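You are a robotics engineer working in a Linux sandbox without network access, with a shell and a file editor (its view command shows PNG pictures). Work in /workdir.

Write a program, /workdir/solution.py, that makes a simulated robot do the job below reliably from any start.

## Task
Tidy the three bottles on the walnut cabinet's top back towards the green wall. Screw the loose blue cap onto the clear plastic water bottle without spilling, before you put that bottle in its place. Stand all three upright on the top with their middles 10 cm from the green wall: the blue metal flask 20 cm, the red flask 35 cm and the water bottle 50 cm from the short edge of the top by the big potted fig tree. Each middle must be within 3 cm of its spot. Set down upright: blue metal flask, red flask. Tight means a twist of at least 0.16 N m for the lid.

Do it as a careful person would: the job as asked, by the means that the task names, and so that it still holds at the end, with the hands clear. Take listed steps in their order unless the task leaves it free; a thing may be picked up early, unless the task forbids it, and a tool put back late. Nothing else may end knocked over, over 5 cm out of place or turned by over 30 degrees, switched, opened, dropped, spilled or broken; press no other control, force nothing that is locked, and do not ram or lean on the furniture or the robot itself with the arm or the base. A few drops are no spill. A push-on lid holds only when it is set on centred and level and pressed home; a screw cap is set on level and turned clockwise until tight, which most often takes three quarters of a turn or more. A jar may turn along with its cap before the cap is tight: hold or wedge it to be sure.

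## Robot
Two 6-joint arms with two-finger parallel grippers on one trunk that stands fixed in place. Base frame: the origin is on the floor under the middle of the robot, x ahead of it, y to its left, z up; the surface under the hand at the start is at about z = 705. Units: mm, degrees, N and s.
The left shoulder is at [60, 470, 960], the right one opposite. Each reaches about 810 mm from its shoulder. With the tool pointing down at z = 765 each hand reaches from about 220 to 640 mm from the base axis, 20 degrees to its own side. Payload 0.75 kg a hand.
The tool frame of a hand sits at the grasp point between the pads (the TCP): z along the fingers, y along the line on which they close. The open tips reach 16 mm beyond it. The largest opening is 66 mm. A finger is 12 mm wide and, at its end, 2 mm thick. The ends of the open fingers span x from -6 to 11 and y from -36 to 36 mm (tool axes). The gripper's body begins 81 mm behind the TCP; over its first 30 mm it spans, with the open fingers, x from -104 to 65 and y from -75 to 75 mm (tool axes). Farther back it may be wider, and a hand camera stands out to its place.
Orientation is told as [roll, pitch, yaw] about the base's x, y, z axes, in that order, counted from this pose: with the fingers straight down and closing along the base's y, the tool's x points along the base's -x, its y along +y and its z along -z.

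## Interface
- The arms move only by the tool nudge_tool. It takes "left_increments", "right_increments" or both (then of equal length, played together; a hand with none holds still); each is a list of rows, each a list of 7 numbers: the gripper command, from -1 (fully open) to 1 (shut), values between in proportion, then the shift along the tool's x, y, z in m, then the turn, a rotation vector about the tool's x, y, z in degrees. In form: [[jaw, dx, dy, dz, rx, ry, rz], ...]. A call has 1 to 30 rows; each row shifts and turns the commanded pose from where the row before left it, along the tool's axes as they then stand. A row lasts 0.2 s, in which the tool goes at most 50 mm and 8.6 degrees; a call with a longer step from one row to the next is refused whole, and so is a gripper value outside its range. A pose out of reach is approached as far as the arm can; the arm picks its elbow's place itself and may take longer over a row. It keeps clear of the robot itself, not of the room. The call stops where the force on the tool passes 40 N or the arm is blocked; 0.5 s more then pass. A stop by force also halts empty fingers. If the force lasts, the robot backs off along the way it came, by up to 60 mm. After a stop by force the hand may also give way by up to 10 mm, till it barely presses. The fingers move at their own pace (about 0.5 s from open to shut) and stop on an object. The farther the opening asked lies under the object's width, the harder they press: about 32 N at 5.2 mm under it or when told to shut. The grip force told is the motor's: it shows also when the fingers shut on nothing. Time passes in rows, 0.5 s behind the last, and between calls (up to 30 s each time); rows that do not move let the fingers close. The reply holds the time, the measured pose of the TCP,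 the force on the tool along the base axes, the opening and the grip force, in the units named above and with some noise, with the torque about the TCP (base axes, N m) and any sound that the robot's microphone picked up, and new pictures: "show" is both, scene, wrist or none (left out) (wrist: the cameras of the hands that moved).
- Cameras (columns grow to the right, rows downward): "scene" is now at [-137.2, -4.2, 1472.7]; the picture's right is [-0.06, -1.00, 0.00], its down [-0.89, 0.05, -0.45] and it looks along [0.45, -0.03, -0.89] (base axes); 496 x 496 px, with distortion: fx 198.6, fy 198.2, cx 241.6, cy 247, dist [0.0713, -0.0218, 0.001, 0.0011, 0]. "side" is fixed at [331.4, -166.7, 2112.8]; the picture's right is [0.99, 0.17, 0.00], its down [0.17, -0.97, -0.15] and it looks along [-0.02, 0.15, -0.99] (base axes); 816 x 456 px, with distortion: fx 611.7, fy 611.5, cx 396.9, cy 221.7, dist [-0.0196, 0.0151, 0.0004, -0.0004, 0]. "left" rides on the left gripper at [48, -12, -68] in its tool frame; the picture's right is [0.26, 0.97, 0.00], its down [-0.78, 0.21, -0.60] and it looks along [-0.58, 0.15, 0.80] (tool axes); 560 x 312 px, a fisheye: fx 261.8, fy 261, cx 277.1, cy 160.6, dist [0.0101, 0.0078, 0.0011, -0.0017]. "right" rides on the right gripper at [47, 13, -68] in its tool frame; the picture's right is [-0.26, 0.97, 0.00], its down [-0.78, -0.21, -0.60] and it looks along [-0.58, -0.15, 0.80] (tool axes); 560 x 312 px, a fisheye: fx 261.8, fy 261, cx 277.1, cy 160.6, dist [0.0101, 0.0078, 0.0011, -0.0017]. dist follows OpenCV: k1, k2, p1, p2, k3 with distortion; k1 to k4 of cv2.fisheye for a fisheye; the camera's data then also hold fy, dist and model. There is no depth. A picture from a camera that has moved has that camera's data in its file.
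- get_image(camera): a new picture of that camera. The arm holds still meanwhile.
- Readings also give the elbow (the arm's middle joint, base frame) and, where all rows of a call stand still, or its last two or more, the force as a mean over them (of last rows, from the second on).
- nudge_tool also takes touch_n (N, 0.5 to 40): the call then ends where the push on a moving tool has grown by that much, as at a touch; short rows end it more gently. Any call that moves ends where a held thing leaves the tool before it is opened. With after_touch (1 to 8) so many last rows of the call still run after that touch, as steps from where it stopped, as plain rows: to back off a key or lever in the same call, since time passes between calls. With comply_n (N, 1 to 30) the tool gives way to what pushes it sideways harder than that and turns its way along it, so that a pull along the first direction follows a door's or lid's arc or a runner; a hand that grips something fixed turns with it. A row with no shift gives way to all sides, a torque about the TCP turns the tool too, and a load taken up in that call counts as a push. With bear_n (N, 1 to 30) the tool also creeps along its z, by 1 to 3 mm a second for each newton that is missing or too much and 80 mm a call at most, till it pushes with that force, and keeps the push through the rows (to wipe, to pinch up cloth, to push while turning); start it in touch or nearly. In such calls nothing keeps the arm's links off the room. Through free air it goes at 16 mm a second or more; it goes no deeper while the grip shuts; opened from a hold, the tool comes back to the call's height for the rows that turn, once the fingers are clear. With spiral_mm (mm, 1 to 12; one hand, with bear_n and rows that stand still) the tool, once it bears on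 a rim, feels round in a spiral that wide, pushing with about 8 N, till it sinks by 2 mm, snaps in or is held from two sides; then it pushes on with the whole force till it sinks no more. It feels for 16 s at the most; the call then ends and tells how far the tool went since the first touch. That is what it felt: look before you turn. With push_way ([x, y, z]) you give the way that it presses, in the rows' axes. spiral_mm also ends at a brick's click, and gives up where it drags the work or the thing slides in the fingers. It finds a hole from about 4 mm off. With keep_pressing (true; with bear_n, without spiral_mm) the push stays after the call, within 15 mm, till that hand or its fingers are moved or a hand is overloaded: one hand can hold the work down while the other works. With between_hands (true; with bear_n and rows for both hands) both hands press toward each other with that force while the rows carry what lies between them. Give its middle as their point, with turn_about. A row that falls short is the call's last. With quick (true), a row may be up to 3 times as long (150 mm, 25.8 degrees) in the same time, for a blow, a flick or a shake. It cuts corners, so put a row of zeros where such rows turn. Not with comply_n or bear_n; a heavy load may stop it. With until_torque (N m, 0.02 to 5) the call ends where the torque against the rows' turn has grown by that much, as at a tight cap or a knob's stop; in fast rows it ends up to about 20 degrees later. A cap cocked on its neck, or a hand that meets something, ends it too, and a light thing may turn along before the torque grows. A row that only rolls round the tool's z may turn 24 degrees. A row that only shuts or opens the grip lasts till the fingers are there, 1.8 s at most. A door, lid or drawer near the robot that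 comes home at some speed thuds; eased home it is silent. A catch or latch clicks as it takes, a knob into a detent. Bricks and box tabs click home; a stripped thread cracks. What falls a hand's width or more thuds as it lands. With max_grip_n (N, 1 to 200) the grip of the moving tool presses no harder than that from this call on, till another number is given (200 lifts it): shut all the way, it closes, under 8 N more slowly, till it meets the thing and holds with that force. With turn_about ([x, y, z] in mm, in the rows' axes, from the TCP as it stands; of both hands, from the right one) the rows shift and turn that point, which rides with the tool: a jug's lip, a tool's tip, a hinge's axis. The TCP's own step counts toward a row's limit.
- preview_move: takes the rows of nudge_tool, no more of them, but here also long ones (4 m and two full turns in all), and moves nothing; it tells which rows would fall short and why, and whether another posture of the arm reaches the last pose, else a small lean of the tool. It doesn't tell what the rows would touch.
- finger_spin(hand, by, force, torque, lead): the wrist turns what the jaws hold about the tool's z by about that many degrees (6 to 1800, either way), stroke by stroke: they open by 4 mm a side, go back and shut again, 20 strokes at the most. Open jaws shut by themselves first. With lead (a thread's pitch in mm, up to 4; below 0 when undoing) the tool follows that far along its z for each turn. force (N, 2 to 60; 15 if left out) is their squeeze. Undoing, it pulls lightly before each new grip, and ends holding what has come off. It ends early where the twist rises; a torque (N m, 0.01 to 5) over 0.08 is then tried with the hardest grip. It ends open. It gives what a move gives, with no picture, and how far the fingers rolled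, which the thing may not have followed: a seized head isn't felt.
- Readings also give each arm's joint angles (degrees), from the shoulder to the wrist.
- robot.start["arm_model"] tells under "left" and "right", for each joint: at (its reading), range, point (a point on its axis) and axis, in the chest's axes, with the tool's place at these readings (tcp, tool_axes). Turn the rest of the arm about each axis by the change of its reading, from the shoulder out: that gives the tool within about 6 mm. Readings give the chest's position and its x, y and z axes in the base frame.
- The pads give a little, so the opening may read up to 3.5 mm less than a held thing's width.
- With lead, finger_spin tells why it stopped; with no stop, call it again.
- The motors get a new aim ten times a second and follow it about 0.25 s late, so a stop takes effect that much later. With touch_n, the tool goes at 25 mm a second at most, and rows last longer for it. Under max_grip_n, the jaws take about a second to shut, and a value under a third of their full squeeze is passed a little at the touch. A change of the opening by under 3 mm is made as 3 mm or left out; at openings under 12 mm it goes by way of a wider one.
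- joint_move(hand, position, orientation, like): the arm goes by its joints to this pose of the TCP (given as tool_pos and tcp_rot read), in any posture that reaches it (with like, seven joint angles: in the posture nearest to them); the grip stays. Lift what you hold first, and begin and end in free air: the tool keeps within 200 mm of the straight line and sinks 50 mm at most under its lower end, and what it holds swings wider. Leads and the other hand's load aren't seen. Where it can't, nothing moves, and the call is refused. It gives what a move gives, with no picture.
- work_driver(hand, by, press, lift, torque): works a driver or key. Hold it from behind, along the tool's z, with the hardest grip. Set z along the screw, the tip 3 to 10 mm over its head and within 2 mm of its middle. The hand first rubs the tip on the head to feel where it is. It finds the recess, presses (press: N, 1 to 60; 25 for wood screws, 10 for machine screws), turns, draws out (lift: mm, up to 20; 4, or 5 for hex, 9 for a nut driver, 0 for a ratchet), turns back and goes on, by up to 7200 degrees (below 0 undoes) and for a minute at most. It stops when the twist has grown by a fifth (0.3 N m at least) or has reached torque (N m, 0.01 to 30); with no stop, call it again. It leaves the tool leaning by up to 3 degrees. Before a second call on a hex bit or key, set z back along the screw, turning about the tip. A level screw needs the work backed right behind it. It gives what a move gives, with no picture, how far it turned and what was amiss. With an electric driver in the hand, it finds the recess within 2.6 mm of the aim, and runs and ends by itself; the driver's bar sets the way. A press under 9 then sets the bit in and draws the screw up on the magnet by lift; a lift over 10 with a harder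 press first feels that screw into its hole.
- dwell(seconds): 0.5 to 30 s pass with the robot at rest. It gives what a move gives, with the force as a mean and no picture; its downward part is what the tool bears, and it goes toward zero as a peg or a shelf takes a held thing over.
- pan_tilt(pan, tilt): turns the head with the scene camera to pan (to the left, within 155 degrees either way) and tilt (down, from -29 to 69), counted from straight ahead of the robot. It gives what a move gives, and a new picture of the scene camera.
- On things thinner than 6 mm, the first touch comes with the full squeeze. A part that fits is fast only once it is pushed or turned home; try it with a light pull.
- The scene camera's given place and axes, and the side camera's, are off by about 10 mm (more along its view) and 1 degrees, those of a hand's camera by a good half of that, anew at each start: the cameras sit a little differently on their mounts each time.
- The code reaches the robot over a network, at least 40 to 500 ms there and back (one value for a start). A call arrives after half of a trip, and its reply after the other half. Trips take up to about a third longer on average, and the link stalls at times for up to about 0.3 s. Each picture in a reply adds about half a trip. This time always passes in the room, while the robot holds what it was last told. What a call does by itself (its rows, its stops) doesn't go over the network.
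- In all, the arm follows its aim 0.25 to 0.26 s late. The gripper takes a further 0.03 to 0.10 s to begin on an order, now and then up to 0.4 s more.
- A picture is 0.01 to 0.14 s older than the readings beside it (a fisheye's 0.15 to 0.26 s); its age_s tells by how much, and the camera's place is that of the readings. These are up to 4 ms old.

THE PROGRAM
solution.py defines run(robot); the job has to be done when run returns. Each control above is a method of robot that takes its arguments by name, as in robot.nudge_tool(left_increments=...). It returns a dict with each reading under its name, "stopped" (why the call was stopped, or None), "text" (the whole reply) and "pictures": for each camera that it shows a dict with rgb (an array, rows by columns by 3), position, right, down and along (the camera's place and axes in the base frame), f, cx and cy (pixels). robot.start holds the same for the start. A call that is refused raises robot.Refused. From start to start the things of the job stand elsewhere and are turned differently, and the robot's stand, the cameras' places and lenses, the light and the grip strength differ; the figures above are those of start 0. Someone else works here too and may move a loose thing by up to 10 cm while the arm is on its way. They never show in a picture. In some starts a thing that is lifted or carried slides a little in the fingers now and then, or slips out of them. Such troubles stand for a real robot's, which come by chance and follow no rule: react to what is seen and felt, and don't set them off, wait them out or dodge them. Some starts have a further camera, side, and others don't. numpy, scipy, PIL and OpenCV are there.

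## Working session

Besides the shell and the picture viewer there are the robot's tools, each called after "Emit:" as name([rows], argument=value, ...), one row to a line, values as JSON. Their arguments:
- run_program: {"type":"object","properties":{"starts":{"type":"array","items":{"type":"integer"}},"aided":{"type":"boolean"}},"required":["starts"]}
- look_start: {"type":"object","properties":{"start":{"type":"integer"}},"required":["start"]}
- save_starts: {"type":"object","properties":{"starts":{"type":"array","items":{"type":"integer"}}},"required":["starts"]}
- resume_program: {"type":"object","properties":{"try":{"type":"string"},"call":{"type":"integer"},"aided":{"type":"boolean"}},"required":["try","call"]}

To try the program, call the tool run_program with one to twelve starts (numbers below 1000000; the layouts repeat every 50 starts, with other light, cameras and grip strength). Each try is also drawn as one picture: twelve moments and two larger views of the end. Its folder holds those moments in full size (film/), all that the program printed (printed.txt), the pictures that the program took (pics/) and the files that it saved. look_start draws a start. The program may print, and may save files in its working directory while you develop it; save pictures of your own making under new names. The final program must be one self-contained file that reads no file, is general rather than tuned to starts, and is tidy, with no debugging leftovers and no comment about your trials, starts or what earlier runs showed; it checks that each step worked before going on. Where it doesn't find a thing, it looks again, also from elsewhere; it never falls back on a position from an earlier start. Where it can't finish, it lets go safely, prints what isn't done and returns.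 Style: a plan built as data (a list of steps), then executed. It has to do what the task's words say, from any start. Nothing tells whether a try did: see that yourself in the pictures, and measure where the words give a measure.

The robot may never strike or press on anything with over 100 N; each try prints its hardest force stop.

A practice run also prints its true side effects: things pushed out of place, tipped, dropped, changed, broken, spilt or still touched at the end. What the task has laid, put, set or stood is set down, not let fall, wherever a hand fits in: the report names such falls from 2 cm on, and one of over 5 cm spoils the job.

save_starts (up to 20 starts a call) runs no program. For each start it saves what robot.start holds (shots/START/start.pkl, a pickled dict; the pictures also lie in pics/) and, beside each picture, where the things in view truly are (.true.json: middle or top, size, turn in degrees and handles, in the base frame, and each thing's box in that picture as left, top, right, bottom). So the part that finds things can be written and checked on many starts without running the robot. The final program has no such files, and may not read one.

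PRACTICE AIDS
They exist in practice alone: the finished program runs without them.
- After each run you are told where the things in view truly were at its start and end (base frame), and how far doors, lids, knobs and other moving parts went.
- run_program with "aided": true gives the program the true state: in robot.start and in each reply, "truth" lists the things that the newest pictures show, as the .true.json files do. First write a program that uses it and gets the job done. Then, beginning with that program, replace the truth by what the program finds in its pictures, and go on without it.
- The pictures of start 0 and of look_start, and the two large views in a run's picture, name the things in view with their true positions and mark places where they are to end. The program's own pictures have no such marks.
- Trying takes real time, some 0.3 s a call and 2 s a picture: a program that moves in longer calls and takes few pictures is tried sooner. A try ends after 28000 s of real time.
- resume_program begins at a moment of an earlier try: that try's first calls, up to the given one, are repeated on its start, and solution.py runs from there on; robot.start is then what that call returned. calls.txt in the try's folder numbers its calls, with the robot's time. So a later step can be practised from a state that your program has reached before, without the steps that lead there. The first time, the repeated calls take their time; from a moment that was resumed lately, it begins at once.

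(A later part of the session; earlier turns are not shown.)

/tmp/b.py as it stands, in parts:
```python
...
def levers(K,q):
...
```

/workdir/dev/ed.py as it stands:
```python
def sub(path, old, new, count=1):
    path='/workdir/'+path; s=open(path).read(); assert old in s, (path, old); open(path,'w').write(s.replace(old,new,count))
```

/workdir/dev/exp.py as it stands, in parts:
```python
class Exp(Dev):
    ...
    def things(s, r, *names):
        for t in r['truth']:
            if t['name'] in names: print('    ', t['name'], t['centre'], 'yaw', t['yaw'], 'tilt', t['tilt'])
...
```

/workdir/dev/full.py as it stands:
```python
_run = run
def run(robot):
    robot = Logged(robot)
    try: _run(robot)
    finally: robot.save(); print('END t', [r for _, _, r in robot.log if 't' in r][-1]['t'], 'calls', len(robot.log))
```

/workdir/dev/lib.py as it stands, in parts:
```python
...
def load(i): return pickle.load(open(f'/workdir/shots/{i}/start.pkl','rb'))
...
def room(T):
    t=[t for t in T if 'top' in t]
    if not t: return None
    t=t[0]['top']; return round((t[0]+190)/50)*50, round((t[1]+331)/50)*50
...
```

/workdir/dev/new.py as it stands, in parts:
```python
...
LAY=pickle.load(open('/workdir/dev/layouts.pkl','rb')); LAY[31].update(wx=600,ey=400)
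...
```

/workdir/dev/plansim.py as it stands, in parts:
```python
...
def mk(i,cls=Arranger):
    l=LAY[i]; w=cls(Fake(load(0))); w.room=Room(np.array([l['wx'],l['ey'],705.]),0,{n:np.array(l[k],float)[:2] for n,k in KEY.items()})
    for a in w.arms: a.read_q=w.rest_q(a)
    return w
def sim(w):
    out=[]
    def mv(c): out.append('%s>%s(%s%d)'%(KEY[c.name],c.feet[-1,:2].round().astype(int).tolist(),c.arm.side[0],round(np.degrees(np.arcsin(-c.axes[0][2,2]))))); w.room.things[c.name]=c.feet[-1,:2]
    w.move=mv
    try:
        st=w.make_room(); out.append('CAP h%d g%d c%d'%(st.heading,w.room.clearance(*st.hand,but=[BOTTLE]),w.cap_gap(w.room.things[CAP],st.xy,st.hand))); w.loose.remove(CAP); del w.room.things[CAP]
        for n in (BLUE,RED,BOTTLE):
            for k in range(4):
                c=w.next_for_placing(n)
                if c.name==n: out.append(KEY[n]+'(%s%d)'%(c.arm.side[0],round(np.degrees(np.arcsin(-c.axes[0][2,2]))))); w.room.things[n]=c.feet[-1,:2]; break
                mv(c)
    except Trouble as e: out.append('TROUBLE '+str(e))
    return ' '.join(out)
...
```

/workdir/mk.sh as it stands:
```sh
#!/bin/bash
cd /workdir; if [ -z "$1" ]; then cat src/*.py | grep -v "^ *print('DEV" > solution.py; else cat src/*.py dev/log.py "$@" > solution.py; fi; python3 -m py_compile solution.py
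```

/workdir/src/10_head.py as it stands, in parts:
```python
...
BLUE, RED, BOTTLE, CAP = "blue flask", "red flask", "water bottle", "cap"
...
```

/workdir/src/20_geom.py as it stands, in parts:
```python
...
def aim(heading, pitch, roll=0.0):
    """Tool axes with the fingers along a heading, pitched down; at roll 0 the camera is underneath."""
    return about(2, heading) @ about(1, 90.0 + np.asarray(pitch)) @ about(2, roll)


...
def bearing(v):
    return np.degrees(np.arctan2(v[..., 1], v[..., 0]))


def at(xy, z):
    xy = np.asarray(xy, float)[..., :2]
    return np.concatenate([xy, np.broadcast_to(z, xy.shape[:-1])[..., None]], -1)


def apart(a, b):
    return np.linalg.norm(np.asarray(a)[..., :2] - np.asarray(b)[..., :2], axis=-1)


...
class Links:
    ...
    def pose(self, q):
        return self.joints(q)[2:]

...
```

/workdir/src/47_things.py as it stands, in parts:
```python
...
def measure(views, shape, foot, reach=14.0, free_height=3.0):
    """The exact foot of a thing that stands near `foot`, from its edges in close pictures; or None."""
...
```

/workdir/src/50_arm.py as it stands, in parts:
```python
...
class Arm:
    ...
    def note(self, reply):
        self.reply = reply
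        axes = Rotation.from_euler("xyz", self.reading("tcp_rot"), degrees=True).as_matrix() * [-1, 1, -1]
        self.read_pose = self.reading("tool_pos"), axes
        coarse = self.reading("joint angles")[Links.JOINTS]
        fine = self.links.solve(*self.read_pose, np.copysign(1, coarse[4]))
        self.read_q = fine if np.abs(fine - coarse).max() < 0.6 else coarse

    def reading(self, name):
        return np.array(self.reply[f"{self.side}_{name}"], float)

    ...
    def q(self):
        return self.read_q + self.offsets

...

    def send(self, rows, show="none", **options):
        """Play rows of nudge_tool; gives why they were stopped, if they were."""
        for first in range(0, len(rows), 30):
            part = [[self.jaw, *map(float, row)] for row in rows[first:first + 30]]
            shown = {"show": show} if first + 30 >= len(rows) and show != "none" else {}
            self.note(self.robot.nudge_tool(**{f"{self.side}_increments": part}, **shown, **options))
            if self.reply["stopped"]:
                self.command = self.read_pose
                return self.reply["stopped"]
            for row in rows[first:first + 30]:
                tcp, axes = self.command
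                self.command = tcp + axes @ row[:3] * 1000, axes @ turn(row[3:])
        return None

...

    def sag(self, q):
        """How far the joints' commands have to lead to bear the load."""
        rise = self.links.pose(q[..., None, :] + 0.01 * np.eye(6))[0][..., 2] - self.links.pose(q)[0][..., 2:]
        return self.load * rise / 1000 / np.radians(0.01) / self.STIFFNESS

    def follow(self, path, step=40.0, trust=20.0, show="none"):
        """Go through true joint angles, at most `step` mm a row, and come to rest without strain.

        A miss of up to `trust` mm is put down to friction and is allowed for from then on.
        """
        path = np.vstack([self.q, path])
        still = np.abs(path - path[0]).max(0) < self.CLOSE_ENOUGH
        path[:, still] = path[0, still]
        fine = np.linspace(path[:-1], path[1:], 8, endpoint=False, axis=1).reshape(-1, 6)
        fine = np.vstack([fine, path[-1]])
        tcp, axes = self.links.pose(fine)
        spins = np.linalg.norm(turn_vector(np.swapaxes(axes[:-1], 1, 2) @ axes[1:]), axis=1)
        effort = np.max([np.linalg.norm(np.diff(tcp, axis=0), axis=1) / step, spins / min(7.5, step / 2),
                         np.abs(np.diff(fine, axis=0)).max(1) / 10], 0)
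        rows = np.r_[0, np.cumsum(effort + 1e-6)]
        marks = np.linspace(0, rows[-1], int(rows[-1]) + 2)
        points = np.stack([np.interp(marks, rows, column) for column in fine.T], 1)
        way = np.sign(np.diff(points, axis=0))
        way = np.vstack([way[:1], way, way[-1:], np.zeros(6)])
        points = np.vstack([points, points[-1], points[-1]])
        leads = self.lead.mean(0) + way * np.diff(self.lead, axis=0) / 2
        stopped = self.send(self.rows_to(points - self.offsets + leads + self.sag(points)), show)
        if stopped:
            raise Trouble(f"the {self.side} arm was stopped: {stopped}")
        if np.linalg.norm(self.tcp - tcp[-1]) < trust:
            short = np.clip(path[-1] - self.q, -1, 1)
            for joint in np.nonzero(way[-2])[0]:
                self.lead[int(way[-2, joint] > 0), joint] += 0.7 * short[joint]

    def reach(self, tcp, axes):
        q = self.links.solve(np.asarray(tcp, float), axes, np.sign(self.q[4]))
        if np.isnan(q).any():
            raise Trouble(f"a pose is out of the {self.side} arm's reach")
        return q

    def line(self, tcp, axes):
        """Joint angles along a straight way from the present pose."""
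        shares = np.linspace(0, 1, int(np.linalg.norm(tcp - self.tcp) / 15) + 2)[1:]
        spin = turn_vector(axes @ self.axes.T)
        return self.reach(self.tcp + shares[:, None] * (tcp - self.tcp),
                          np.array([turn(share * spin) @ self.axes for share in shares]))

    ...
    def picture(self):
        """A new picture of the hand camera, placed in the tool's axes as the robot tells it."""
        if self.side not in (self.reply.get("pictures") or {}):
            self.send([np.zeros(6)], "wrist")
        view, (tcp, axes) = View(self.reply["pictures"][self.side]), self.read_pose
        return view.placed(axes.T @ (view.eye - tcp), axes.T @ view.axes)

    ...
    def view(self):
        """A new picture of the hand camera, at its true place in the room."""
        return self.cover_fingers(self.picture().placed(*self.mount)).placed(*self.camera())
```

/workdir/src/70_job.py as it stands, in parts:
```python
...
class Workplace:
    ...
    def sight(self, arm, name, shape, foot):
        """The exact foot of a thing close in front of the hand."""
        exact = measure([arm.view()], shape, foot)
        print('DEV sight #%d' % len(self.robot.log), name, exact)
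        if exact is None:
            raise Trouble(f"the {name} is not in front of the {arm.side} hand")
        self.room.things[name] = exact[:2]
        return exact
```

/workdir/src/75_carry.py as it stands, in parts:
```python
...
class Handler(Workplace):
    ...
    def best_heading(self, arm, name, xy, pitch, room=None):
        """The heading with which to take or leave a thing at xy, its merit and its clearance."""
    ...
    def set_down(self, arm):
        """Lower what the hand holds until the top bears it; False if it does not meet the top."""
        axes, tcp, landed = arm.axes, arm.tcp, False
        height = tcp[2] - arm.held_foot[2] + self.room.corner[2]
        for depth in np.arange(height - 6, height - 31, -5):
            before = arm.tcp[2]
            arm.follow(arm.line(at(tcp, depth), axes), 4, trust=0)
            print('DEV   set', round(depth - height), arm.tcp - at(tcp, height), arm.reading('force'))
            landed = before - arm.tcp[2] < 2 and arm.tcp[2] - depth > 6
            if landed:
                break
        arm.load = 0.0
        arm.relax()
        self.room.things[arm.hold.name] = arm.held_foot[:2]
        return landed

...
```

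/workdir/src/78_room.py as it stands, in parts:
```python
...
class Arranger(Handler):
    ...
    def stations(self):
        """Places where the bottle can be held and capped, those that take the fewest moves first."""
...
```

```bash
cd /workdir && sed -i 's/    w.move=mv/    w.move=mv; w.survey=lambda:None/' dev/plansim.py && (python3 dev/plansim.py > /tmp/plansim.txt 2>&1 &) ; ./mk.sh dev/full.py
```

```text
(no output)
```

Emit:
run_program(starts=[1,3])

```text
start 1: the program ran to its end; ended at 340 s after 172 calls; force stops 0; side effects: none; picture: runs/025_start1/film.png
truly, at the start (base frame, mm): vacuum flask middle [295.0, 269.0, 806.0], turned -97.0 degrees; narrow walnut top top [410.0, 69.0, 705.0], turned -90.0 degrees; vacuum flask middle [262.0, 71.0, 806.0], turned 54.0 degrees; water bottle middle [379.0, -59.0, 811.0], turned 108.0 degrees; flask cap middle [262.0, 71.0, 906.0], turned 54.0 degrees; flask cap middle [295.0, 269.0, 906.0], turned -97.0 degrees; lid middle [333.0, -180.0, 711.0], turned -90.0 degrees
truly, at the end (base frame, mm): vacuum flask middle [295.0, 269.0, 806.0], turned -97.0 degrees; narrow walnut top top [410.0, 69.0, 705.0], turned -90.0 degrees; vacuum flask middle [387.0, 162.0, 806.0], turned 32.0 degrees; water bottle middle [339.0, -54.0, 811.0], turned 111.0 degrees; flask cap middle [295.0, 269.0, 906.0], turned -97.0 degrees; flask cap middle [387.0, 162.0, 906.0], turned 32.0 degrees; dark cloth middle [404.0, -503.0, 721.0], its own corners [[384.0, -483.0, 706.0], [333.0, -540.0, 721.0], [461.0, -610.0, 706.0], [463.0, -463.0, 706.0]], 37% lying open
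ion [347.6 -50.7] -65 ['water bottle'] 0.01
DEV glance blue flask 0.81 0.8 4; DEV glance red flask 0.9 0.91 8; DEV glance water bottle 0.32 1.77 36; DEV glance cap 0.77 0.77 0; DEV sight #145 water bottle None
Trouble: the water bottle is not in front of the right hand.
DEV trouble at #144 6 ['attempt', 'cap_bottle', 'make_room', 'move', 'pick', 'sight']
DEV survey {'blue flask': ([302.0, 264.0], 1.52), 'red flask': ([394.0, 160.0], 1.42), 'water bottle': ([384.0, -56.0], 1.29), 'cap': ([339.0, -179.0], 2.28)}

CHECKPOINT 147 survey t 289.5
DEV plan water bottle right pitch 75 headings 52 56 gap 135 via [366.1 -53.5] to [347.6 -50.7]
DEV station [347.6 -50.7] -65 ['water bottle'] 0.01
DEV glance blue flask 0.78 0.77 6; DEV glance red flask 0.89 0.91 8; DEV glance water bottle 0.3 1.76 36; DEV glance cap 0.81 0.81 0; DEV sight #154 water bottle None
Trouble: the water bottle is not in front of the right hand.
DEV trouble at #153 6 ['attempt', 'cap_bottle', 'make_room', 'move', 'pick', 'sight']
DEV survey {'blue flask': ([302.0, 264.0], 1.52), 'red flask': ([394.0, 160.0], 1.4), 'water bottle': ([384.0, -56.0], 1.31), 'cap': ([339.0, -179.0], 2.31)}

CHECKPOINT 156 survey t 306.6
DEV plan water bottle right pitch 75 headings 52 56 gap 135 via [366.1 -53.5] to [347.6 -50.7]
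DEV station [347.6 -50.7] -65 ['water bottle'] 0.01
DEV glance blue flask 0.81 0.81 4; DEV glance red flask 0.88 0.89 8; DEV glance water bottle 0.29 1.8 36; DEV glance cap 0.81 0.81 0; DEV sight #163 water bottle None
Trouble: the water bottle is not in front of the right hand.
DEV trouble at #162 6 ['attempt', 'cap_bottle', 'make_room', 'move', 'pick', 'sight']
DEV survey {'blue flask': ([302.0, 264.0], 1.51), 'red flask': ([394.0, 160.0], 1.4), 'water bottle': ([383.0, -56.0], 1.28), 'cap': ([340.0, -179.0], 2.27)}

CHECKPOINT 165 survey t 324.0
DEV plan water bottle right pitch 75 headings 52 56 gap 135 via [366.1 -53.5] to [347.6 -50.7]
DEV station [347.6 -50.7] -65 ['water bottle'] 0.01
DEV glance blue flask 0.81 0.8 4; DEV glance red flask 0.87 0.9 8; DEV glance water bottle 0.27 1.81 36; DEV glance cap 0.81 0.81 0; DEV sight #172 water bottle None
Trouble: the water bottle is not in front of the right hand.
DEV trouble at #171 6 ['attempt', 'cap_bottle', 'make_room', 'move', 'pick', 'sight']
Not done: screw the cap onto the water bottle; stand the blue flask on its spot; stand the red flask on its spot; stand the water bottle on its spot; check the whole row.
END t 339.9 calls 173

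start 3: the program ran to its end; ended at 593 s after 329 calls; force stops 1, the hardest at 40 N; side effects: none; picture: runs/025_start3/film.png
truly, at the start (base frame, mm): vacuum flask middle [305.0, 357.0, 806.0], turned -170.0 degrees; narrow walnut top top [410.0, 119.0, 705.0], turned -90.0 degrees; vacuum flask middle [318.0, 219.0, 806.0], turned -75.0 degrees; water bottle middle [267.0, -29.0, 811.0], turned 64.0 degrees; flask cap middle [318.0, 219.0, 906.0], turned -75.0 degrees; flask cap middle [305.0, 357.0, 906.0], turned -170.0 degrees; lid middle [300.0, -157.0, 711.0], turned -90.0 degrees
truly, at the end (base frame, mm): vacuum flask middle [502.0, 248.0, 806.0], turned -171.0 degrees; narrow walnut top top [410.0, 119.0, 705.0], turned -90.0 degrees; vacuum flask middle [510.0, 100.0, 806.0], turned -48.0 degrees; water bottle middle [500.0, -48.0, 811.0], turned 44.0 degrees; flask cap middle [502.0, 248.0, 906.0], turned -171.0 degrees; dark cloth middle [404.0, -453.0, 721.0], its own corners [[384.0, -433.0, 706.0], [333.0, -490.0, 721.0], [461.0, -560.0, 706.0], [463.0, -413.0, 706.0]], 37% lying open; pothos in a red pot middle [362.0, -711.0, 884.0], turned -90.0 degrees
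 -0.4] [-1.  -0.6 -4. ]
DEV grip 62.1 [-0.8 -0.3  0.4]
DEV mark #266 0.2; DEV lifted [ 2.4 -1.2  2.4] 62.1
DEV mark #269 0.2; DEV leg [ 0.4 -1.3  2.5] 62.1 [-3.2  2.6 -5.9]
DEV mark #271 0.2; DEV leg [0.5 0.8 0.1] 62.1 [-2.4  0.5 -3.7]
DEV mark #273 0.1; DEV leg [1.3 0.4 1.9] 62.1 [-3.6  5.7 -2.9]
DEV mark #275 0.2; DEV leg [ 0.3  0.5 -1.8] 62.1 [-2.3  1.5 -2.6]
DEV mark #277 0.4; DEV leg [0.7 0.  1.5] 62.1 [-4.2  3.8 -3. ]
DEV mark #279 0.4; DEV leg [ 0.2 -0.  -0.4] 62.1 [ 0.9 -1.6 -2.2]
DEV mark #281 0.3; DEV leg [0.8 1.3 1.8] 62.1 [-5.9  6.8 -2.9]
DEV mark #284 0.3; DEV   set -6 [ 3.6 -1.4  2.3] [ 3.5 -3.5  1.8]
DEV   set -11 [ 5.6 -1.8  1.8] [-0.8  1.7  3.8]
DEV survey {'blue flask': ([510.0, 239.0], 1.61), 'red flask': ([518.0, 90.0], 1.15), 'water bottle': ([368.0, -88.0], 2.45)}

CHECKPOINT 293 survey t 531.3
Done: stand the red flask on its spot.
DEV survey {'blue flask': ([510.0, 239.0], 1.6), 'red flask': ([518.0, 90.0], 1.18), 'water bottle': ([368.0, -88.0], 2.41)}

CHECKPOINT 294 survey t None
DEV plan water bottle right pitch 62 headings 52 43 gap 47 via [436.2 -68.2] to [504.8 -54.9]
DEV glance blue flask 0.94 0.93 13; DEV glance red flask 1.21 1.19 0; DEV glance water bottle 1.77 1.72 9; DEV measure cap on the bottle [1.0] 76 79 [0.45, 0.43, 0.55]; DEV sight #301 water bottle [371.8 -78.6 701.5]
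DEV measure cap on the bottle [1.0] 78 78 [0.25, 0.23, 0.32]; DEV sight #308 water bottle [371.4 -79.6 702.1]
DEV   down [369.2 -82.4 941.3] [1.  1.3 1.2] [4.5 7.2 1.1]
DEV   down [369.1 -82.4 933.7] [0.2 0.1 1.4] [ 2.6  0.5 -1. ]
DEV   down [369.1 -82.4 926.2] [-0.  -0.1 -0.6] [-0.9 -1.9 -2.3]
DEV   down [369.  -82.4 918.7] [-1.2  0.5 -0.8] [-2.1 -1.1 -2.6]
DEV   down [369.  -82.4 918.7] [0.4 0.9 0.9] [5.7 6.7 0.6]
DEV grip 30.0 [0.5 0.4 0.6]
DEV lifted [ 1.2  1.1 -1.2] 30.0
DEV leg [-0.   0.5  0.2] 30.0 [-4.2 -5.9 -7.4]
DEV leg [-0.8 -0.1  1.5] 30.0 [-7.9 -8.7 -8. ]
DEV leg [0.1 1.1 0.7] 30.0 [ -9.7 -10.2  -8.2]
DEV leg [-0.7 -0.  -1.4] 30.0 [-11.4 -11.2  -8.4]
DEV   set -6 [ 2.3  3.1 -2.2] [ 4.2  5.  -1.5]
DEV   set -11 [ 2.5  3.5 -2.2] [1.8 2.8 0.5]
DEV survey {'blue flask': ([511.0, 239.0], 2.1), 'red flask': ([518.0, 90.0], 2.16), 'water bottle': ([500.0, -58.0], 1.41)}

CHECKPOINT 328 survey t 591.9
Done: stand the water bottle on its spot.
DEV survey {'blue flask': ([510.0, 239.0], 2.12), 'red flask': ([518.0, 90.0], 2.13), 'water bottle': ([500.0, -58.0], 1.42)}

CHECKPOINT 329 survey t None
Done: check the whole row.
END t 591.9 calls 330
```

```bash
cat /tmp/plansim.txt
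```

```text
0 3s red>[320, 250](l58) bottle>[400, -110](r90) CAP h-55 g46 c32 blue(l58) red(l58) bottle(r62)
1 5s cap>[320, -210](r90) bottle>[400, -90](r75) CAP h-90 g38 c36 blue(l58) red(l58) bottle(r62)
2 5s cap>[320, -280](r62) bottle>[400, -100](r75) CAP h-47 g39 c52 blue(l58) red(l58) bottle(r62)
3 4s cap>[320, -220](r90) bottle>[360, -80](r90) CAP h-61 g42 c33 blue(l58) red(l58) bottle(r62)
4 1s red>[450, 80](l58) CAP h-74 g36 c35 blue(l58) red(r44) bottle(r62)
5 5s cap>[400, -330](r75) bottle>[400, -170](r90) CAP h-46 g40 c34 blue(l58) red(l58) bottle(r62)
6 5s cap>[320, -280](r62) bottle>[380, -140](r75) CAP h-54 g42 c36 blue(l58) red(r58) bottle(r62)
7 3s cap>[370, -310](r90) bottle>[370, -170](r75) CAP h-64 g40 c34 blue(l58) red(l50) bottle(r62)
8 2s bottle>[420, -160](r90) CAP h-76 g46 c35 blue(l58) red(r58) bottle(r62)
9 4s cap>[340, -220](r90) bottle>[400, -100](r75) CAP h-91 g31 c33 blue(l58) red(l58) bottle(r62)
10 1s red>[450, 40](l58) CAP h-72 g37 c20 blue(l58) red(r44) bottle(r62)
11 3s cap>[350, -230](r62) CAP h-40 g15 c30 blue(l50) red(l50) bottle(r62)
12 5s cap>[320, -350](r62) bottle>[360, -210](r90) CAP h-62 g42 c39 blue(l58) red(l58) bottle(r62)
13 1s red>[450, 70](l58) CAP h-61 g41 c33 blue(l58) red(l50) bottle(r62)
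14 4s cap>[350, -300](r62) CAP h-46 g24 c33 blue(l58) red(r44) bottle(r62)
15 2s red>[460, 30](l58) CAP h-79 g39 c18 red>[340, 70](l58) blue(l58) red(r50) bottle(r62)
16 6s cap>[290, -350](r62) bottle>[350, -190](r90) CAP h-62 g34 c33 blue(l58) red(l58) bottle(r62)
17 4s cap>[340, -200](r90) bottle>[360, -60](r62) CAP h-60 g40 c34 blue(l58) red(l58) bottle(r62)
18 5s cap>[300, -240](r75) bottle>[400, -100](r75) CAP h-47 g42 c35 blue(l58) red(l58) bottle(r62)
19 1s red>[450, 40](l58) CAP h-64 g40 c16 blue(l58) red(r44) bottle(r62)
20 3s cap>[390, -310](r75) bottle>[350, -190](r90) CAP h-66 g41 c31 blue(l58) red(l50) bottle(r62)
21 4s cap>[340, -160](r75) red>[440, 140](l58) CAP h-96 g42 c31 blue(l58) red(l58) bottle(r62)
22 5s cap>[300, -300](r62) bottle>[380, -180](r90) CAP h-47 g24 c28 blue(l58) red(r58) bottle(r62)
23 5s cap>[480, -260](r75) bottle>[340, -180](r75) CAP h-66 g31 c39 blue(l58) red(l58) bottle(r62)
24 49s bottle>[360, -160](r75) bottle>[360, -180](r90) bottle>[360, -160](r90) bottle>[360, -180](r90) bottle>[360, -160](r90) bottle>[360, -180](r90) TROUBLE there is no room to hold the bottle for capping
25 2s red>[410, 120](r44) bottle>[410, -100](r75) CAP h-58 g40 c41 blue(l58) red(l44) bottle(r62)
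26 5s cap>[320, -340](r75) bottle>[360, -180](r90) CAP h-61 g38 c41 blue(l58) red(r58) bottle(r62)
27 6s cap>[320, -280](r62) red>[320, 220](l58) CAP h-62 g53 c33 blue(l58) red(l58) bottle(r62)
28 2s bottle>[400, -140](r90) CAP h-80 g40 c37 blue(l58) red(r58) bottle(r62)
29 2s red>[420, 40](l58) CAP h-56 g28 c12 blue(l58) red(r58) bottle(r62)
30 3s red>[460, -320](r58) bottle>[380, -140](r90) CAP h-54 g42 c34 blue(l58) red(r58) bottle(r62)
31 2s bottle>[440, -130](r75) CAP h-41 g40 c27 blue(l58) red(l58) bottle(r62)
32 17s red>[420, 70](l58) bottle>[360, -130](r90) cap>[320, -270](r62) CAP h-63 g39 c35 blue(l58) red(l58) bottle(r62)
33 5s cap>[300, -200](r75) bottle>[400, -100](r90) CAP h-91 g41 c31 blue(l58) red(l58) bottle(r62)
34 4s cap>[390, -300](r90) bottle>[350, -180](r90) CAP h-65 g40 c30 blue(l58) red(r44) bottle(r62)
35 3s cap>[350, -260](r62) CAP h-65 g20 c31 blue(l58) red(r44) bottle(r62)
36 3s cap>[370, -250](r90) bottle>[410, -110](r75) CAP h-42 g40 c33 blue(l58) red(l50) bottle(r62)
37 3s red>[380, 160](l58) bottle>[360, -60](r90) CAP h-60 g40 c27 blue(l58) red(l58) bottle(r62)
38 4s cap>[300, -230](r75) CAP h-40 g15 c28 blue(l58) red(l58) bottle(r62)
39 3s red>[460, -10](l58) bottle>[340, -50](r90) CAP h-69 g32 c29 blue(l58) red(l58) bottle(r62)
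```

```bash
cd /workdir && ls -la --time-style=full-iso runs/025_start1 runs/025_start3 | cut -c24- && ls runs/025_start3/pics/*.png | wc -l && ls -l --time-style=full-iso runs/025_start3/pics/*.png | awk '{print substr($7,1,8), $9}' | sed 's#runs/025_start3/pics/##' | sed -n '1,4p;30,34p;100,104p' ; head -5 runs/025_start3/calls.txt | cut -c1-200; grep -n "Trouble\|trouble\|plan\|station\|screwed\|peck\|hold" runs/025_start3/printed.txt | cut -c1-250
```

```text
nt     4096 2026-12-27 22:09:19.710200147 +0000 .
nt     4096 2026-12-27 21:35:58.442138270 +0000 ..
nt     3784 1970-01-01 00:00:00.000000000 +0000 calls.txt
nt     4096 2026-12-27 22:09:19.694200147 +0000 film
nt   859064 1970-01-01 00:00:00.000000000 +0000 film.png
nt 42580484 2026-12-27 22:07:11.534196184 +0000 log.pkl
nt     4096 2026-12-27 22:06:43.911025007 +0000 pics
nt     7173 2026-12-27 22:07:11.538196184 +0000 printed.txt
nt    78084 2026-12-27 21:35:58.211756109 +0000 solution.py
nt    16372 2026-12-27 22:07:11.538196184 +0000 states.pkl



nt     4096 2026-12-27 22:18:15.562216715 +0000 .
nt     4096 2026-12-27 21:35:58.442138270 +0000 ..
nt     7390 1970-01-01 00:00:00.000000000 +0000 calls.txt
nt     4096 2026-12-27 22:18:15.534216714 +0000 film
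nt   866582 1970-01-01 00:00:00.000000000 +0000 film.png
nt 52078303 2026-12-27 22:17:54.378216060 +0000 log.pkl
nt    12288 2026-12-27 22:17:53.632265097 +0000 pics
nt    12238 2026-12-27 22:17:54.385177329 +0000 printed.txt
nt    78084 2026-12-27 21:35:58.450557500 +0000 solution.py
nt    29086 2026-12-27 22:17:54.385177329 +0000 states.pkl
89
00:00:00 000_left.png
00:00:00 000_right.png
00:00:00 000_scene.png
00:00:00 000_side.png
00:00:00 069_right.png
00:00:00 093_scene.png
00:00:00 094_right.png
00:00:00 097_scene.png
00:00:00 098_right.png
1 1.4 s nudge_tool
2 4.6 s nudge_tool
3 6.1 s nudge_tool
4 9.8 s nudge_tool
5 11.1 s pan_tilt
6:DEV plan cap right pitch 90 headings -68 43 gap 29 via [ 312.9 -191.7] to [ 323.3 -223.4]
7:DEV station [364.5 -83.7] -61 ['cap', 'water bottle'] 0.87
19:Trouble: the right arm was stopped: stopped in row 6 (right hand): the force on the tool passed its limit at 40 N (the readings are from after the stop); the commanded pose is now the measured one.
20:DEV trouble at #66 6 ['attempt', 'cap_bottle', 'make_room', 'move', 'set_down', 'follow']
26:DEV plan water bottle right pitch 90 headings 62 52 gap 92 via [364.5 -83.7] to [364.5 -83.7]
27:DEV station [364.5 -83.7] -61 ['water bottle'] -0.09
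46:DEV station [362.2 -87.9] -62 [] -1.0
53:DEV hold 48.9 [ 0.2  0.1 -0.8] [ 1.  -0.9  0.3]
55:CHECKPOINT 127 take_hold t 251.1
67:DEV   peck [ -0.2   0.3 208.4] [-2.   0.2 -1.6]
68:DEV   peck [  0.2   0.6 204.7] [0.9 2.8 1.2]
96:DEV screwed 275.0 0.5628189132161568 20
103:DEV plan blue flask left pitch 58 headings -26 -27 gap 40 via [407.6 298.3] to [507.3 245.1]
133:DEV plan red flask left pitch 58 headings -44 -16 gap 40 via [414.7 153.9] to [506.   95.1]
162:DEV plan water bottle right pitch 62 headings 52 43 gap 47 via [436.2 -68.2] to [504.8 -54.9]
```

```bash
cd /workdir && grep -v "down\|leg\|^$" runs/025_start1/printed.txt | head -34 | cut -c1-330
```

```text
DEV [609.  398.5 703.3] -0.17629293282358396 dict_values([21, 21]) [array([-0.7, -0.3,  0.1,  2.2, -2.3, -4.3]), array([-1.2, -0.2,  0.2,  3.4, -1.9,  3.5])]
Done: find the wall and the top's short edge.
DEV survey {'blue flask': ([300.0, 265.0], 1.53), 'red flask': ([269.0, 72.0], 1.19), 'water bottle': ([384.0, -58.0], 4.14), 'cap': ([340.0, -179.0], 1.72)}
CHECKPOINT 48 survey t 104.8
DEV plan red flask left pitch 58 headings -62 -82 gap 16 via [348.1  89.3] to [388.3 169.2]
DEV station [347.6 -50.7] -69 ['red flask', 'water bottle'] 0.94
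DEV glance blue flask 0.05 0.14 62; DEV glance red flask 1.44 1.4 0; DEV glance water bottle 1.38 1.36 4; DEV glance cap 0.71 0.71 0; DEV measure red flask [0.82] 81 101 [0.28, 0.42, 0.32]; DEV sight #55 red flask [269.2  71.4 706.4]
DEV measure red flask [0.31] 46 46 [0.37, 0.28, 0.28]; DEV sight #60 red flask [269.8  70.3 705.9]
DEV grip 61.8 [ 1.2 -1.2  1.2]
DEV mark #69 0.2; DEV lifted [ 0.2 -1.9  2.2] 61.8
DEV mark #83 0.3; DEV   set -6 [ 3.2 -3.4  2.8] [ 1.4 -0.5  1.4]
DEV   set -11 [ 4.1 -5.   2.6] [-1.6  0.1  2.2]
DEV survey {'blue flask': ([302.0, 264.0], 1.51), 'red flask': ([394.0, 160.0], 1.39), 'water bottle': ([384.0, -58.0], 4.2), 'cap': ([339.0, -179.0], 2.27)}
CHECKPOINT 92 survey t 184.3
DEV plan water bottle right pitch 75 headings 52 56 gap 135 via [366.1 -54.3] to [347.6 -50.7]
DEV station [347.6 -50.7] -65 ['water bottle'] 0.01
DEV glance blue flask 0.8 0.82 4; DEV glance red flask 0.88 0.9 8; DEV glance water bottle 2.25 2.25 4; DEV glance cap 0.73 0.73 0; DEV measure neck ring [0.99] 80 80 [0.46, 0.35, 0.85]; DEV sight #99 water bottle [387.1 -56.9 703.8]
DEV measure neck ring [0.98] 75 75 [0.34, 0.25, 0.68]; DEV sight #103 water bottle [387.5 -57.2 703.3]
DEV grip 26.2 [-1.3 -0.9 -2. ]
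DEV lifted [ 1.5  0.6 -1.5] 26.2
DEV   set -6 [1.4 2.  0.5] [ 2.8  3.9 -1.8]
DEV   set -11 [2.9 3.6 0.7] [ 6.4 10.1  4.4]
DEV survey {'blue flask': ([302.0, 264.0], 1.52), 'red flask': ([397.0, 163.0], 1.43), 'water bottle': ([384.0, -56.0], 1.28), 'cap': ([339.0, -179.0], 2.32)}
CHECKPOINT 122 survey t 240.4
DEV plan water bottle right pitch 75 headings 52 56 gap 135 via [366.1 -53.5] to [347.6 -50.7]
DEV station [347.6 -50.7] -65 ['water bottle'] 0.01
DEV glance blue flask 0.79 0.78 4; DEV glance red flask 0.88 0.9 8; DEV glance water bottle 0.35 1.78 36; Trouble: the water bottle is not where it was.
DEV trouble at #126 6 ['attempt', 'cap_bottle', 'make_room', 'move', 'pick', 'glance']
DEV survey {'blue flask': ([302.0, 264.0], 1.53), 'red flask': ([397.0, 163.0], 1.42), 'water bottle': ([383.0, -58.0], 1.33), 'cap': ([340.0, -179.0], 2.27)}
CHECKPOINT 129 survey t 254.9
DEV plan water bottle right pitch 75 headings 52 56 gap 135 via [366.1 -53.5] to [347.6 -50.7]
DEV station [347.6 -50.7] -65 ['water bottle'] 0.01
DEV glance blue flask 0.8 0.79 6; DEV glance red flask 0.9 0.92 8; DEV glance water bottle 0.33 1.8 36; DEV glance cap 0.81 0.81 0; DEV sight #136 water bottle None
Trouble: the water bottle is not in front of the right hand.
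```

```bash
cd /workdir && sed -n '1,70p' runs/025_start3/printed.txt | grep -v "^$" | cut -c1-300; sed -n '88,97p' runs/025_start3/printed.txt | cut -c1-200
```

```text
DEV [609.  444.2 703.8] -0.4871940441162895 dict_values([22, 21]) [array([-0.8, -0.2, -0.1,  3.4, -2.1,  3.1]), array([-0.3,  0.1, -0.2, -0.1, -0.6,  0.2])]
Done: find the wall and the top's short edge.
DEV survey {'blue flask': ([308.0, 352.0], 1.58), 'red flask': ([323.0, 213.0], 1.56), 'water bottle': ([268.0, -40.0], 0.88), 'cap': ([303.0, -160.0], 1.38)}
CHECKPOINT 46 survey t 96.5
DEV plan cap right pitch 90 headings -68 43 gap 29 via [ 312.9 -191.7] to [ 323.3 -223.4]
DEV station [364.5 -83.7] -61 ['cap', 'water bottle'] 0.87
DEV glance blue flask 0.86 0.86 0; DEV glance red flask 0.85 0.85 0; DEV glance water bottle 0.92 0.94 16; DEV glance cap 1.55 1.43 4; DEV measure cap [1.0] 80 80 [0.16, 0.28, 0.75]; DEV sight #53 cap [ 304.5 -159.4  701.4]
DEV measure cap [1.0] 80 80 [0.13, 0.22, 0.44]; DEV sight #56 cap [ 304.6 -159.2  702.7]
DEV   down [ 304.3 -159.3  736.6] [-0.1  0.7  0. ] [-1.8 -2.5 -3.1]
DEV   down [ 304.4 -159.3  728.8] [ 0.   0.1 -0.4] [ 2.1  0.9 -1.7]
DEV   down [ 304.6 -159.3  721.1] [0.2 1.  1.2] [ 1.2  0.5 -0.6]
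DEV   down [ 304.6 -159.3  721.1] [-0.5  0.6  0.6] [-1.4 -2.2 -0.8]
DEV grip 30.0 [ 0.2 -0.1  0.6]
DEV lifted [ 0.2  0.1 -0.6] 30.0
DEV leg [-0.7  1.5  1.5] 30.0 [-2.5 -0.8 -1.1]
DEV leg [-0.2  1.2  0.2] 30.0 [ 0.2 -0.2 -2.3]
DEV   set -6 [-0.8 -0.6 -2.6] [ 1.1 -1.5  9.6]
Trouble: the right arm was stopped: stopped in row 6 (right hand): the force on the tool passed its limit at 40 N (the readings are from after the stop); the commanded pose is now the measured one.
DEV trouble at #66 6 ['attempt', 'cap_bottle', 'make_room', 'move', 'set_down', 'follow']
DEV   set -6 [ 0.7 -0.1 -2.6] [-4.9 -3.1  4.9]
DEV   set -11 [ 1.1 -0.1 -2.6] [-6.8 -4.2 21.3]
DEV survey {'blue flask': ([308.0, 352.0], 1.57), 'red flask': ([323.0, 213.0], 1.55), 'water bottle': ([284.0, -40.0], 0.9), 'cap': ([321.0, -225.0], 1.25)}
CHECKPOINT 75 survey t 157.0
DEV plan water bottle right pitch 90 headings 62 52 gap 92 via [364.5 -83.7] to [364.5 -83.7]
DEV station [364.5 -83.7] -61 ['water bottle'] -0.09
DEV glance blue flask 0.83 0.83 0; DEV glance red flask 1.16 1.16 0; DEV glance water bottle 1.61 1.7 13; DEV glance cap 0.96 0.96 13; DEV measure neck ring [0.96] 79 80 [0.15, 0.23, 0.87]; DEV sight #82 water bottle [272.6 -31.  705.6]
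DEV measure neck ring [1.0] 77 80 [0.18, 0.18, 0.74]; DEV sight #88 water bottle [272.6 -30.7 705.1]
DEV   down [273.  -31.  943.5] [ 0.1 -1.1  0.3] [-4.2 -9.5 -3.2]
DEV   down [272.9 -31.  934.1] [-0.5  0.9 -0.1] [2.1 6.6 1.7]
DEV   down [272.7 -30.9 924.7] [ 1.  -0.3 -1.2] [ 2.7  5.2 -0.4]
DEV   down [272.6 -30.9 915.4] [0.  0.7 0.8] [ 0.1  2.3 -0.1]
DEV   down [272.6 -30.9 915.4] [ 1.  -0.7  0.4] [5.3 9.2 2.8]
DEV grip 25.2 [ 0.8 -0.8  0.2]
DEV lifted [ 1.4 -0.7 -1.8] 25.2
DEV leg [-0.5 -0.7 -0.1] 25.2 [-3.3 -5.4 -7.3]
DEV leg [0.2 1.6 0.7] 25.2 [ 1.7  2.1 -5.3]
DEV leg [-0.5  1.2 -0.9] 25.2 [ 5.3  5.5 -5.8]
DEV leg [-0.1 -1.4 -1. ] 25.2 [-1.  -2.5 -6.8]
DEV   set -6 [1.7 2.8 1.5] [-0.4  0.5 -0.4]
DEV   set -11 [2.4 4.1 1.5] [7.5 9.  5.4]
DEV survey {'blue flask': ([309.0, 352.0], 1.56), 'red flask': ([322.0, 214.0], 1.55), 'water bottle': ([362.0, -88.0], 2.59), 'cap': ([321.0, -225.0], 1.23)}
CHECKPOINT 109 survey t 217.3
DEV station [362.2 -87.9] -62 [] -1.0
DEV glance blue flask 0.44 0.41 6; DEV glance red flask 0.36 0.44 39; DEV glance water bottle 1.12 1.1 4; DEV glance cap 0.94 0.95 13; DEV side 1975 30.7; DEV side foot #117 [367.1 -82.9 703.8] [362.2 -87.9]
DEV   down [363.8 -87.  922.1] [ 2.5  1.5 -2.4] [0.8 2.3 1.1]
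DEV   down [364.6 -86.  907.3] [-0.5 -1.8  0.5] [-2.4  2.  -0.1]
DEV   down [365.5 -84.9 892.6] [ 0.9  0.7 -0.2] [-0.7  0.3 -1.8]
DEV   down [366.3 -83.9 877.8] [ 0.  -0.3  1.9] [-1.5  1.3  0.6]
DEV   down [367.1 -82.9 863. ] [-0.1  0.  -1.6] [-3.5  5.5  0.6]
DEV hold 48.9 [ 0.2  0.1 -0.8] [ 1.  -0.9  0.3]
CHECKPOINT 127 take_hold t 251.1
DEV glance blue flask 0.19 0.25 45; DEV glance red flask 0.0 0.11 61; DEV glance water bottle 0.84 0.82 4; DEV glance cap 1.44 1.39 4; DEV measure cap [1.0] 80 80 [0.27, 0.16, 0.75]; DEV sight #134 cap [ 323.2 -223.2  701.8]
DEV measure cap [1.0] 80 80 [0.23, 0.14, 0.44]; DEV sight #139 cap [ 323.5 -223.2  702.4]
DEV   down [ 322.9 -223.3  736.3] [0.4 0.9 0.5] [ 2.5  3.4 -1.3]
DEV   down [ 323.1 -223.2  728.7] [ 0.4 -0.6 -0. ] [ 2.8  0.8 -2.5]
DEV   down [ 323.3 -223.2  721.1] [ 0.4 -0.5  0.4] [-0.3 -2.3  1.3]
DEV   down [ 323.3 -223.2  721.1] [0.3 0.4 0.5] [ 1.9  1.5 -1.6]
DEV grip 30.3 [0.3 0.5 0.5]
CHECKPOINT 145 fetch_cap t 283.0
DEV measure cap [0.94] 62 65 [0.21, 0.15, 0.34]; DEV measure neck ring [0.91] 76 80 [0.27, 0.12, 1.01]; DEV far #147 [-0.1 -0.6 18.3] [367.3 -80.4 704.6]
DEV measure cap [0.7] 44 53 [0.34, 0.17, 0.44]; DEV measure neck ring [0.48] 35 40 [0.16, 0.23, 0.2]; DEV hover #158 [366.8 -81.1 704.6] offset [0. 0. 0.] drift [0. 0. 0.] at [ -0.1   0.3 216. ]
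DEV   peck [ -0.2   0.3 208.4] [-2.   0.2 -1.6]
DEV   peck [  0.2   0.6 204.7] [0.9 2.8 1.2]
CHECKPOINT 160 seat_cap t 311.5
DEV twist q6 79.8 lag 0.65 Mz 0.09 Fz -5.8 [367.8 -82.1 907. ]
DEV twist q6 85.2 lag 0.25 Mz 0.07 Fz -3.5 [368.1 -81.7 906.9]
DEV twist q6 99.9 lag 0.65 Mz 0.15 Fz 1.7 [367.9 -81.9 906.8]
DEV twist q6 104.6 lag 0.85 Mz 0.19 Fz 1.9 [368.  -81.8 906.7]
DEV twist q6 109.0 lag 1.35 Mz 0.29 Fz 3.9 [368.  -81.6 906.6]
DEV twist q6 114.0 lag 1.45 Mz 0.33 Fz -3.3 [367.8 -81.6 906.6]
DEV twist q6 119.1 lag 1.35 Mz 0.37 Fz 9.2 [368.2 -81.3 906.5]
DEV twist q6 122.8 lag 2.65 Mz 0.65 Fz -3.7 [367.6 -81.5 906.5]
DEV screwed 275.0 0.5628189132161568 20
```

```bash
cd /workdir && python3 - <<'EOF'
exec(open('/workdir/dev/ed.py').read())
sub('src/50_arm.py','''        if self.side not in (self.reply.get("pictures") or {}):
            self.send([np.zeros(6)], "wrist")
''','''        self.send([np.zeros(6)], show="wrist")
''')
sub('src/50_arm.py','''def send(self, rows, show="none", **options):''','''def send(self, rows, **options):''')
sub('src/50_arm.py','''            shown = {"show": show} if first + 30 >= len(rows) and show != "none" else {}
            self.note(self.robot.nudge_tool(**{f"{self.side}_increments": part}, **shown, **options))''','''            self.note(self.robot.nudge_tool(**{f"{self.side}_increments": part}, **options))''')
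sub('src/50_arm.py','trust=20.0, show="none"):','trust=20.0):')
sub('src/50_arm.py','self.sag(points)), show)','self.sag(points)))')
sub('src/50_arm.py','''    def sag(self, q):
        """How far the joints' commands have to lead to bear the load."""
        rise = self.links.pose(q[..., None, :] + 0.01 * np.eye(6))[0][..., 2] - self.links.pose(q)[0][..., 2:]
        return self.load * rise / 1000 / np.radians(0.01) / self.STIFFNESS
''','''    def levers(self, q):
        """Each joint's lever for an upward force at the TCP, in m."""
        rise = self.links.pose(q[..., None, :] + 0.01 * np.eye(6))[0][..., 2] - self.links.pose(q)[0][..., 2:]
        return rise / 1000 / np.radians(0.01)

    def sag(self, q):
        """How far the joints' commands have to lead to bear the load."""
        return self.load * self.levers(q) / self.STIFFNESS

    def softness(self):
        """How far the hand gives way to an upward force, in mm per N."""
        return 1000 * np.sum(np.radians(self.levers(self.q) ** 2 / self.STIFFNESS))
''')
sub('src/75_carry.py','''        for depth in np.arange(height - 6, height - 31, -5):
            before = arm.tcp[2]
            arm.follow(arm.line(at(tcp, depth), axes), 4, trust=0)
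            print('DEV   set', round(depth - height), arm.tcp - at(tcp, height), arm.reading('force'))
            landed = before - arm.tcp[2] < 2 and arm.tcp[2] - depth > 6
''','''        step = np.clip(4 * arm.softness(), 2, 5)
        for depth in np.arange(height - step, height - 30, -step):
            before = arm.tcp[2]
            arm.follow(arm.line(at(tcp, depth), axes), 4, trust=0)
            print('DEV   set', round(depth - height, 1), arm.tcp - at(tcp, height), arm.reading('force'))
            landed = before - arm.tcp[2] < 0.4 * step and arm.tcp[2] - depth > 1.4 * step
''')
sub('src/70_job.py','exact = measure([arm.view()], shape, foot)','exact = measure([arm.view()], shape, foot, 24)')
EOF
cat > /tmp/t.py <<'EOF'
exec(open('/workdir/dev/plansim.py').read().split("if __name__")[0])
for i in (24,32,16,15): print(i,{k:np.round(v).tolist() if np.ndim(v) else v for k,v in LAY[i].items()})
w=mk(24)
for s in w.stations()[:8]: print(s.xy,s.heading,s.to_move,round(s.cost,2))
for p in (90,75,62): print(p,[w.best_heading(a,CAP,w.room.things[CAP],p) for a in w.arms])
for tcp,p in (((323,-223,721),90),((364,-84,915),90),((504,-55,915),62),((507,245,883),58)):
    a=w.right if tcp[1]<0 else w.left; a.read_q=a.reach(tcp,aim(bearing(np.array(tcp)-a.links.shoulder),p)); print(tcp,a.softness())
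import collections
A=np.array([[*l['cap'][:2],*l['bottle'][:2],*l['red'][:2],*l['blue'][:2],l['wx'],l['ey']] for l in (LAY[i] for i in range(40))]); print(A.min(0),A.max(0)); print(np.sort(A[:,0]).round()); print(np.sort(apart(A[:,:2],A[:,2:4])).round()); print(np.sort(A[:,2]).round())
EOF
python3 /tmp/t.py
```

```text
24 {'wx': 600, 'ey': 450, 'blue': [273.0, 292.0], 'red': [269.0, 200.0], 'bottle': [292.0, -9.0], 'cap': [300.0, -82.0]}
32 {'wx': 600, 'ey': 400, 'blue': [290.0, 260.0], 'red': [311.0, 72.0], 'bottle': [302.0, -115.0], 'cap': [252.0, -180.0]}
16 {'wx': 550, 'ey': 400, 'blue': [330.0, 289.0], 'red': [272.0, 162.0], 'bottle': [251.0, -97.0], 'cap': [250.0, -222.0]}
15 {'wx': 600, 'ey': 300, 'blue': [385.0, 224.0], 'red': [274.0, 45.0], 'bottle': [326.0, -62.0], 'cap': [300.0, -176.0]}
[ 360. -160.] -64.54406889686312 ['cap', 'water bottle'] 0.94
[ 360. -140.] -59.81945318359776 ['cap', 'water bottle'] 0.96
[ 360. -180.] -65.23212663831852 ['cap', 'water bottle'] 0.96
[ 380. -140.] -58.326304665973225 ['cap', 'water bottle'] 0.97
[ 380. -160.] -59.079552001644174 ['cap', 'water bottle'] 0.97
[ 380. -180.] -63.79571752933332 ['cap', 'water bottle'] 0.97
[ 400. -140.] -52.872874680374636 ['cap', 'water bottle'] 0.99
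[ 360. -200.] -65.88614070858199 ['cap', 'water bottle'] 0.99
90 [(None, -inf, -inf), (np.float64(58.271540908102544), np.float64(-10.321287808645916), np.float64(-10.321287808645916))]
75 [(None, -inf, -inf), (np.float64(42.271540908102544), np.float64(1.0572552293429087), np.float64(2.9772552293429086))]
62 [(np.float64(-26.51016438644342), np.float64(-26.769810063590196), np.float64(-21.969810063590195)), (np.float64(34.271540908102544), np.float64(-2.88), np.float64(0.0))]
(323, -223, 721) 0.5908122906304253
(364, -84, 915) 1.2833384632243177
(504, -55, 915) 2.2794844869158264
(507, 245, 883) 1.7855588015208232
[ 250. -277.  251. -179.  251.  -81.  260.   88.  550.  300.] [350. -60. 437.  58. 419. 219. 418. 367. 650. 450.]
[250. 252. 292. 294. 300. 300. 300. 300. 300. 300. 300. 300. 300. 300. 300. 300. 300. 300. 300. 300. 300. 300. 303. 309. 310. 313. 319. 330. 331. 331. 331. 331. 333. 345. 345. 350. 350. 350. 350.
 350.]
[ 73.  80.  82.  85.  90.  90.  91.  92.  98.  98. 102. 103. 103. 106. 109. 111. 111. 114. 115. 116. 116. 117. 119. 120. 124. 125. 127. 129. 129. 130. 132. 134. 139. 148. 152. 165. 188. 192. 215.
 226.]
[251. 267. 270. 272. 273. 278. 278. 292. 297. 302. 304. 307. 313. 321. 323. 326. 327. 331. 332. 336. 340. 352. 367. 368. 372. 372. 373. 373. 373. 376. 379. 379. 381. 384. 385. 390. 392. 402. 437.
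 437.]
```

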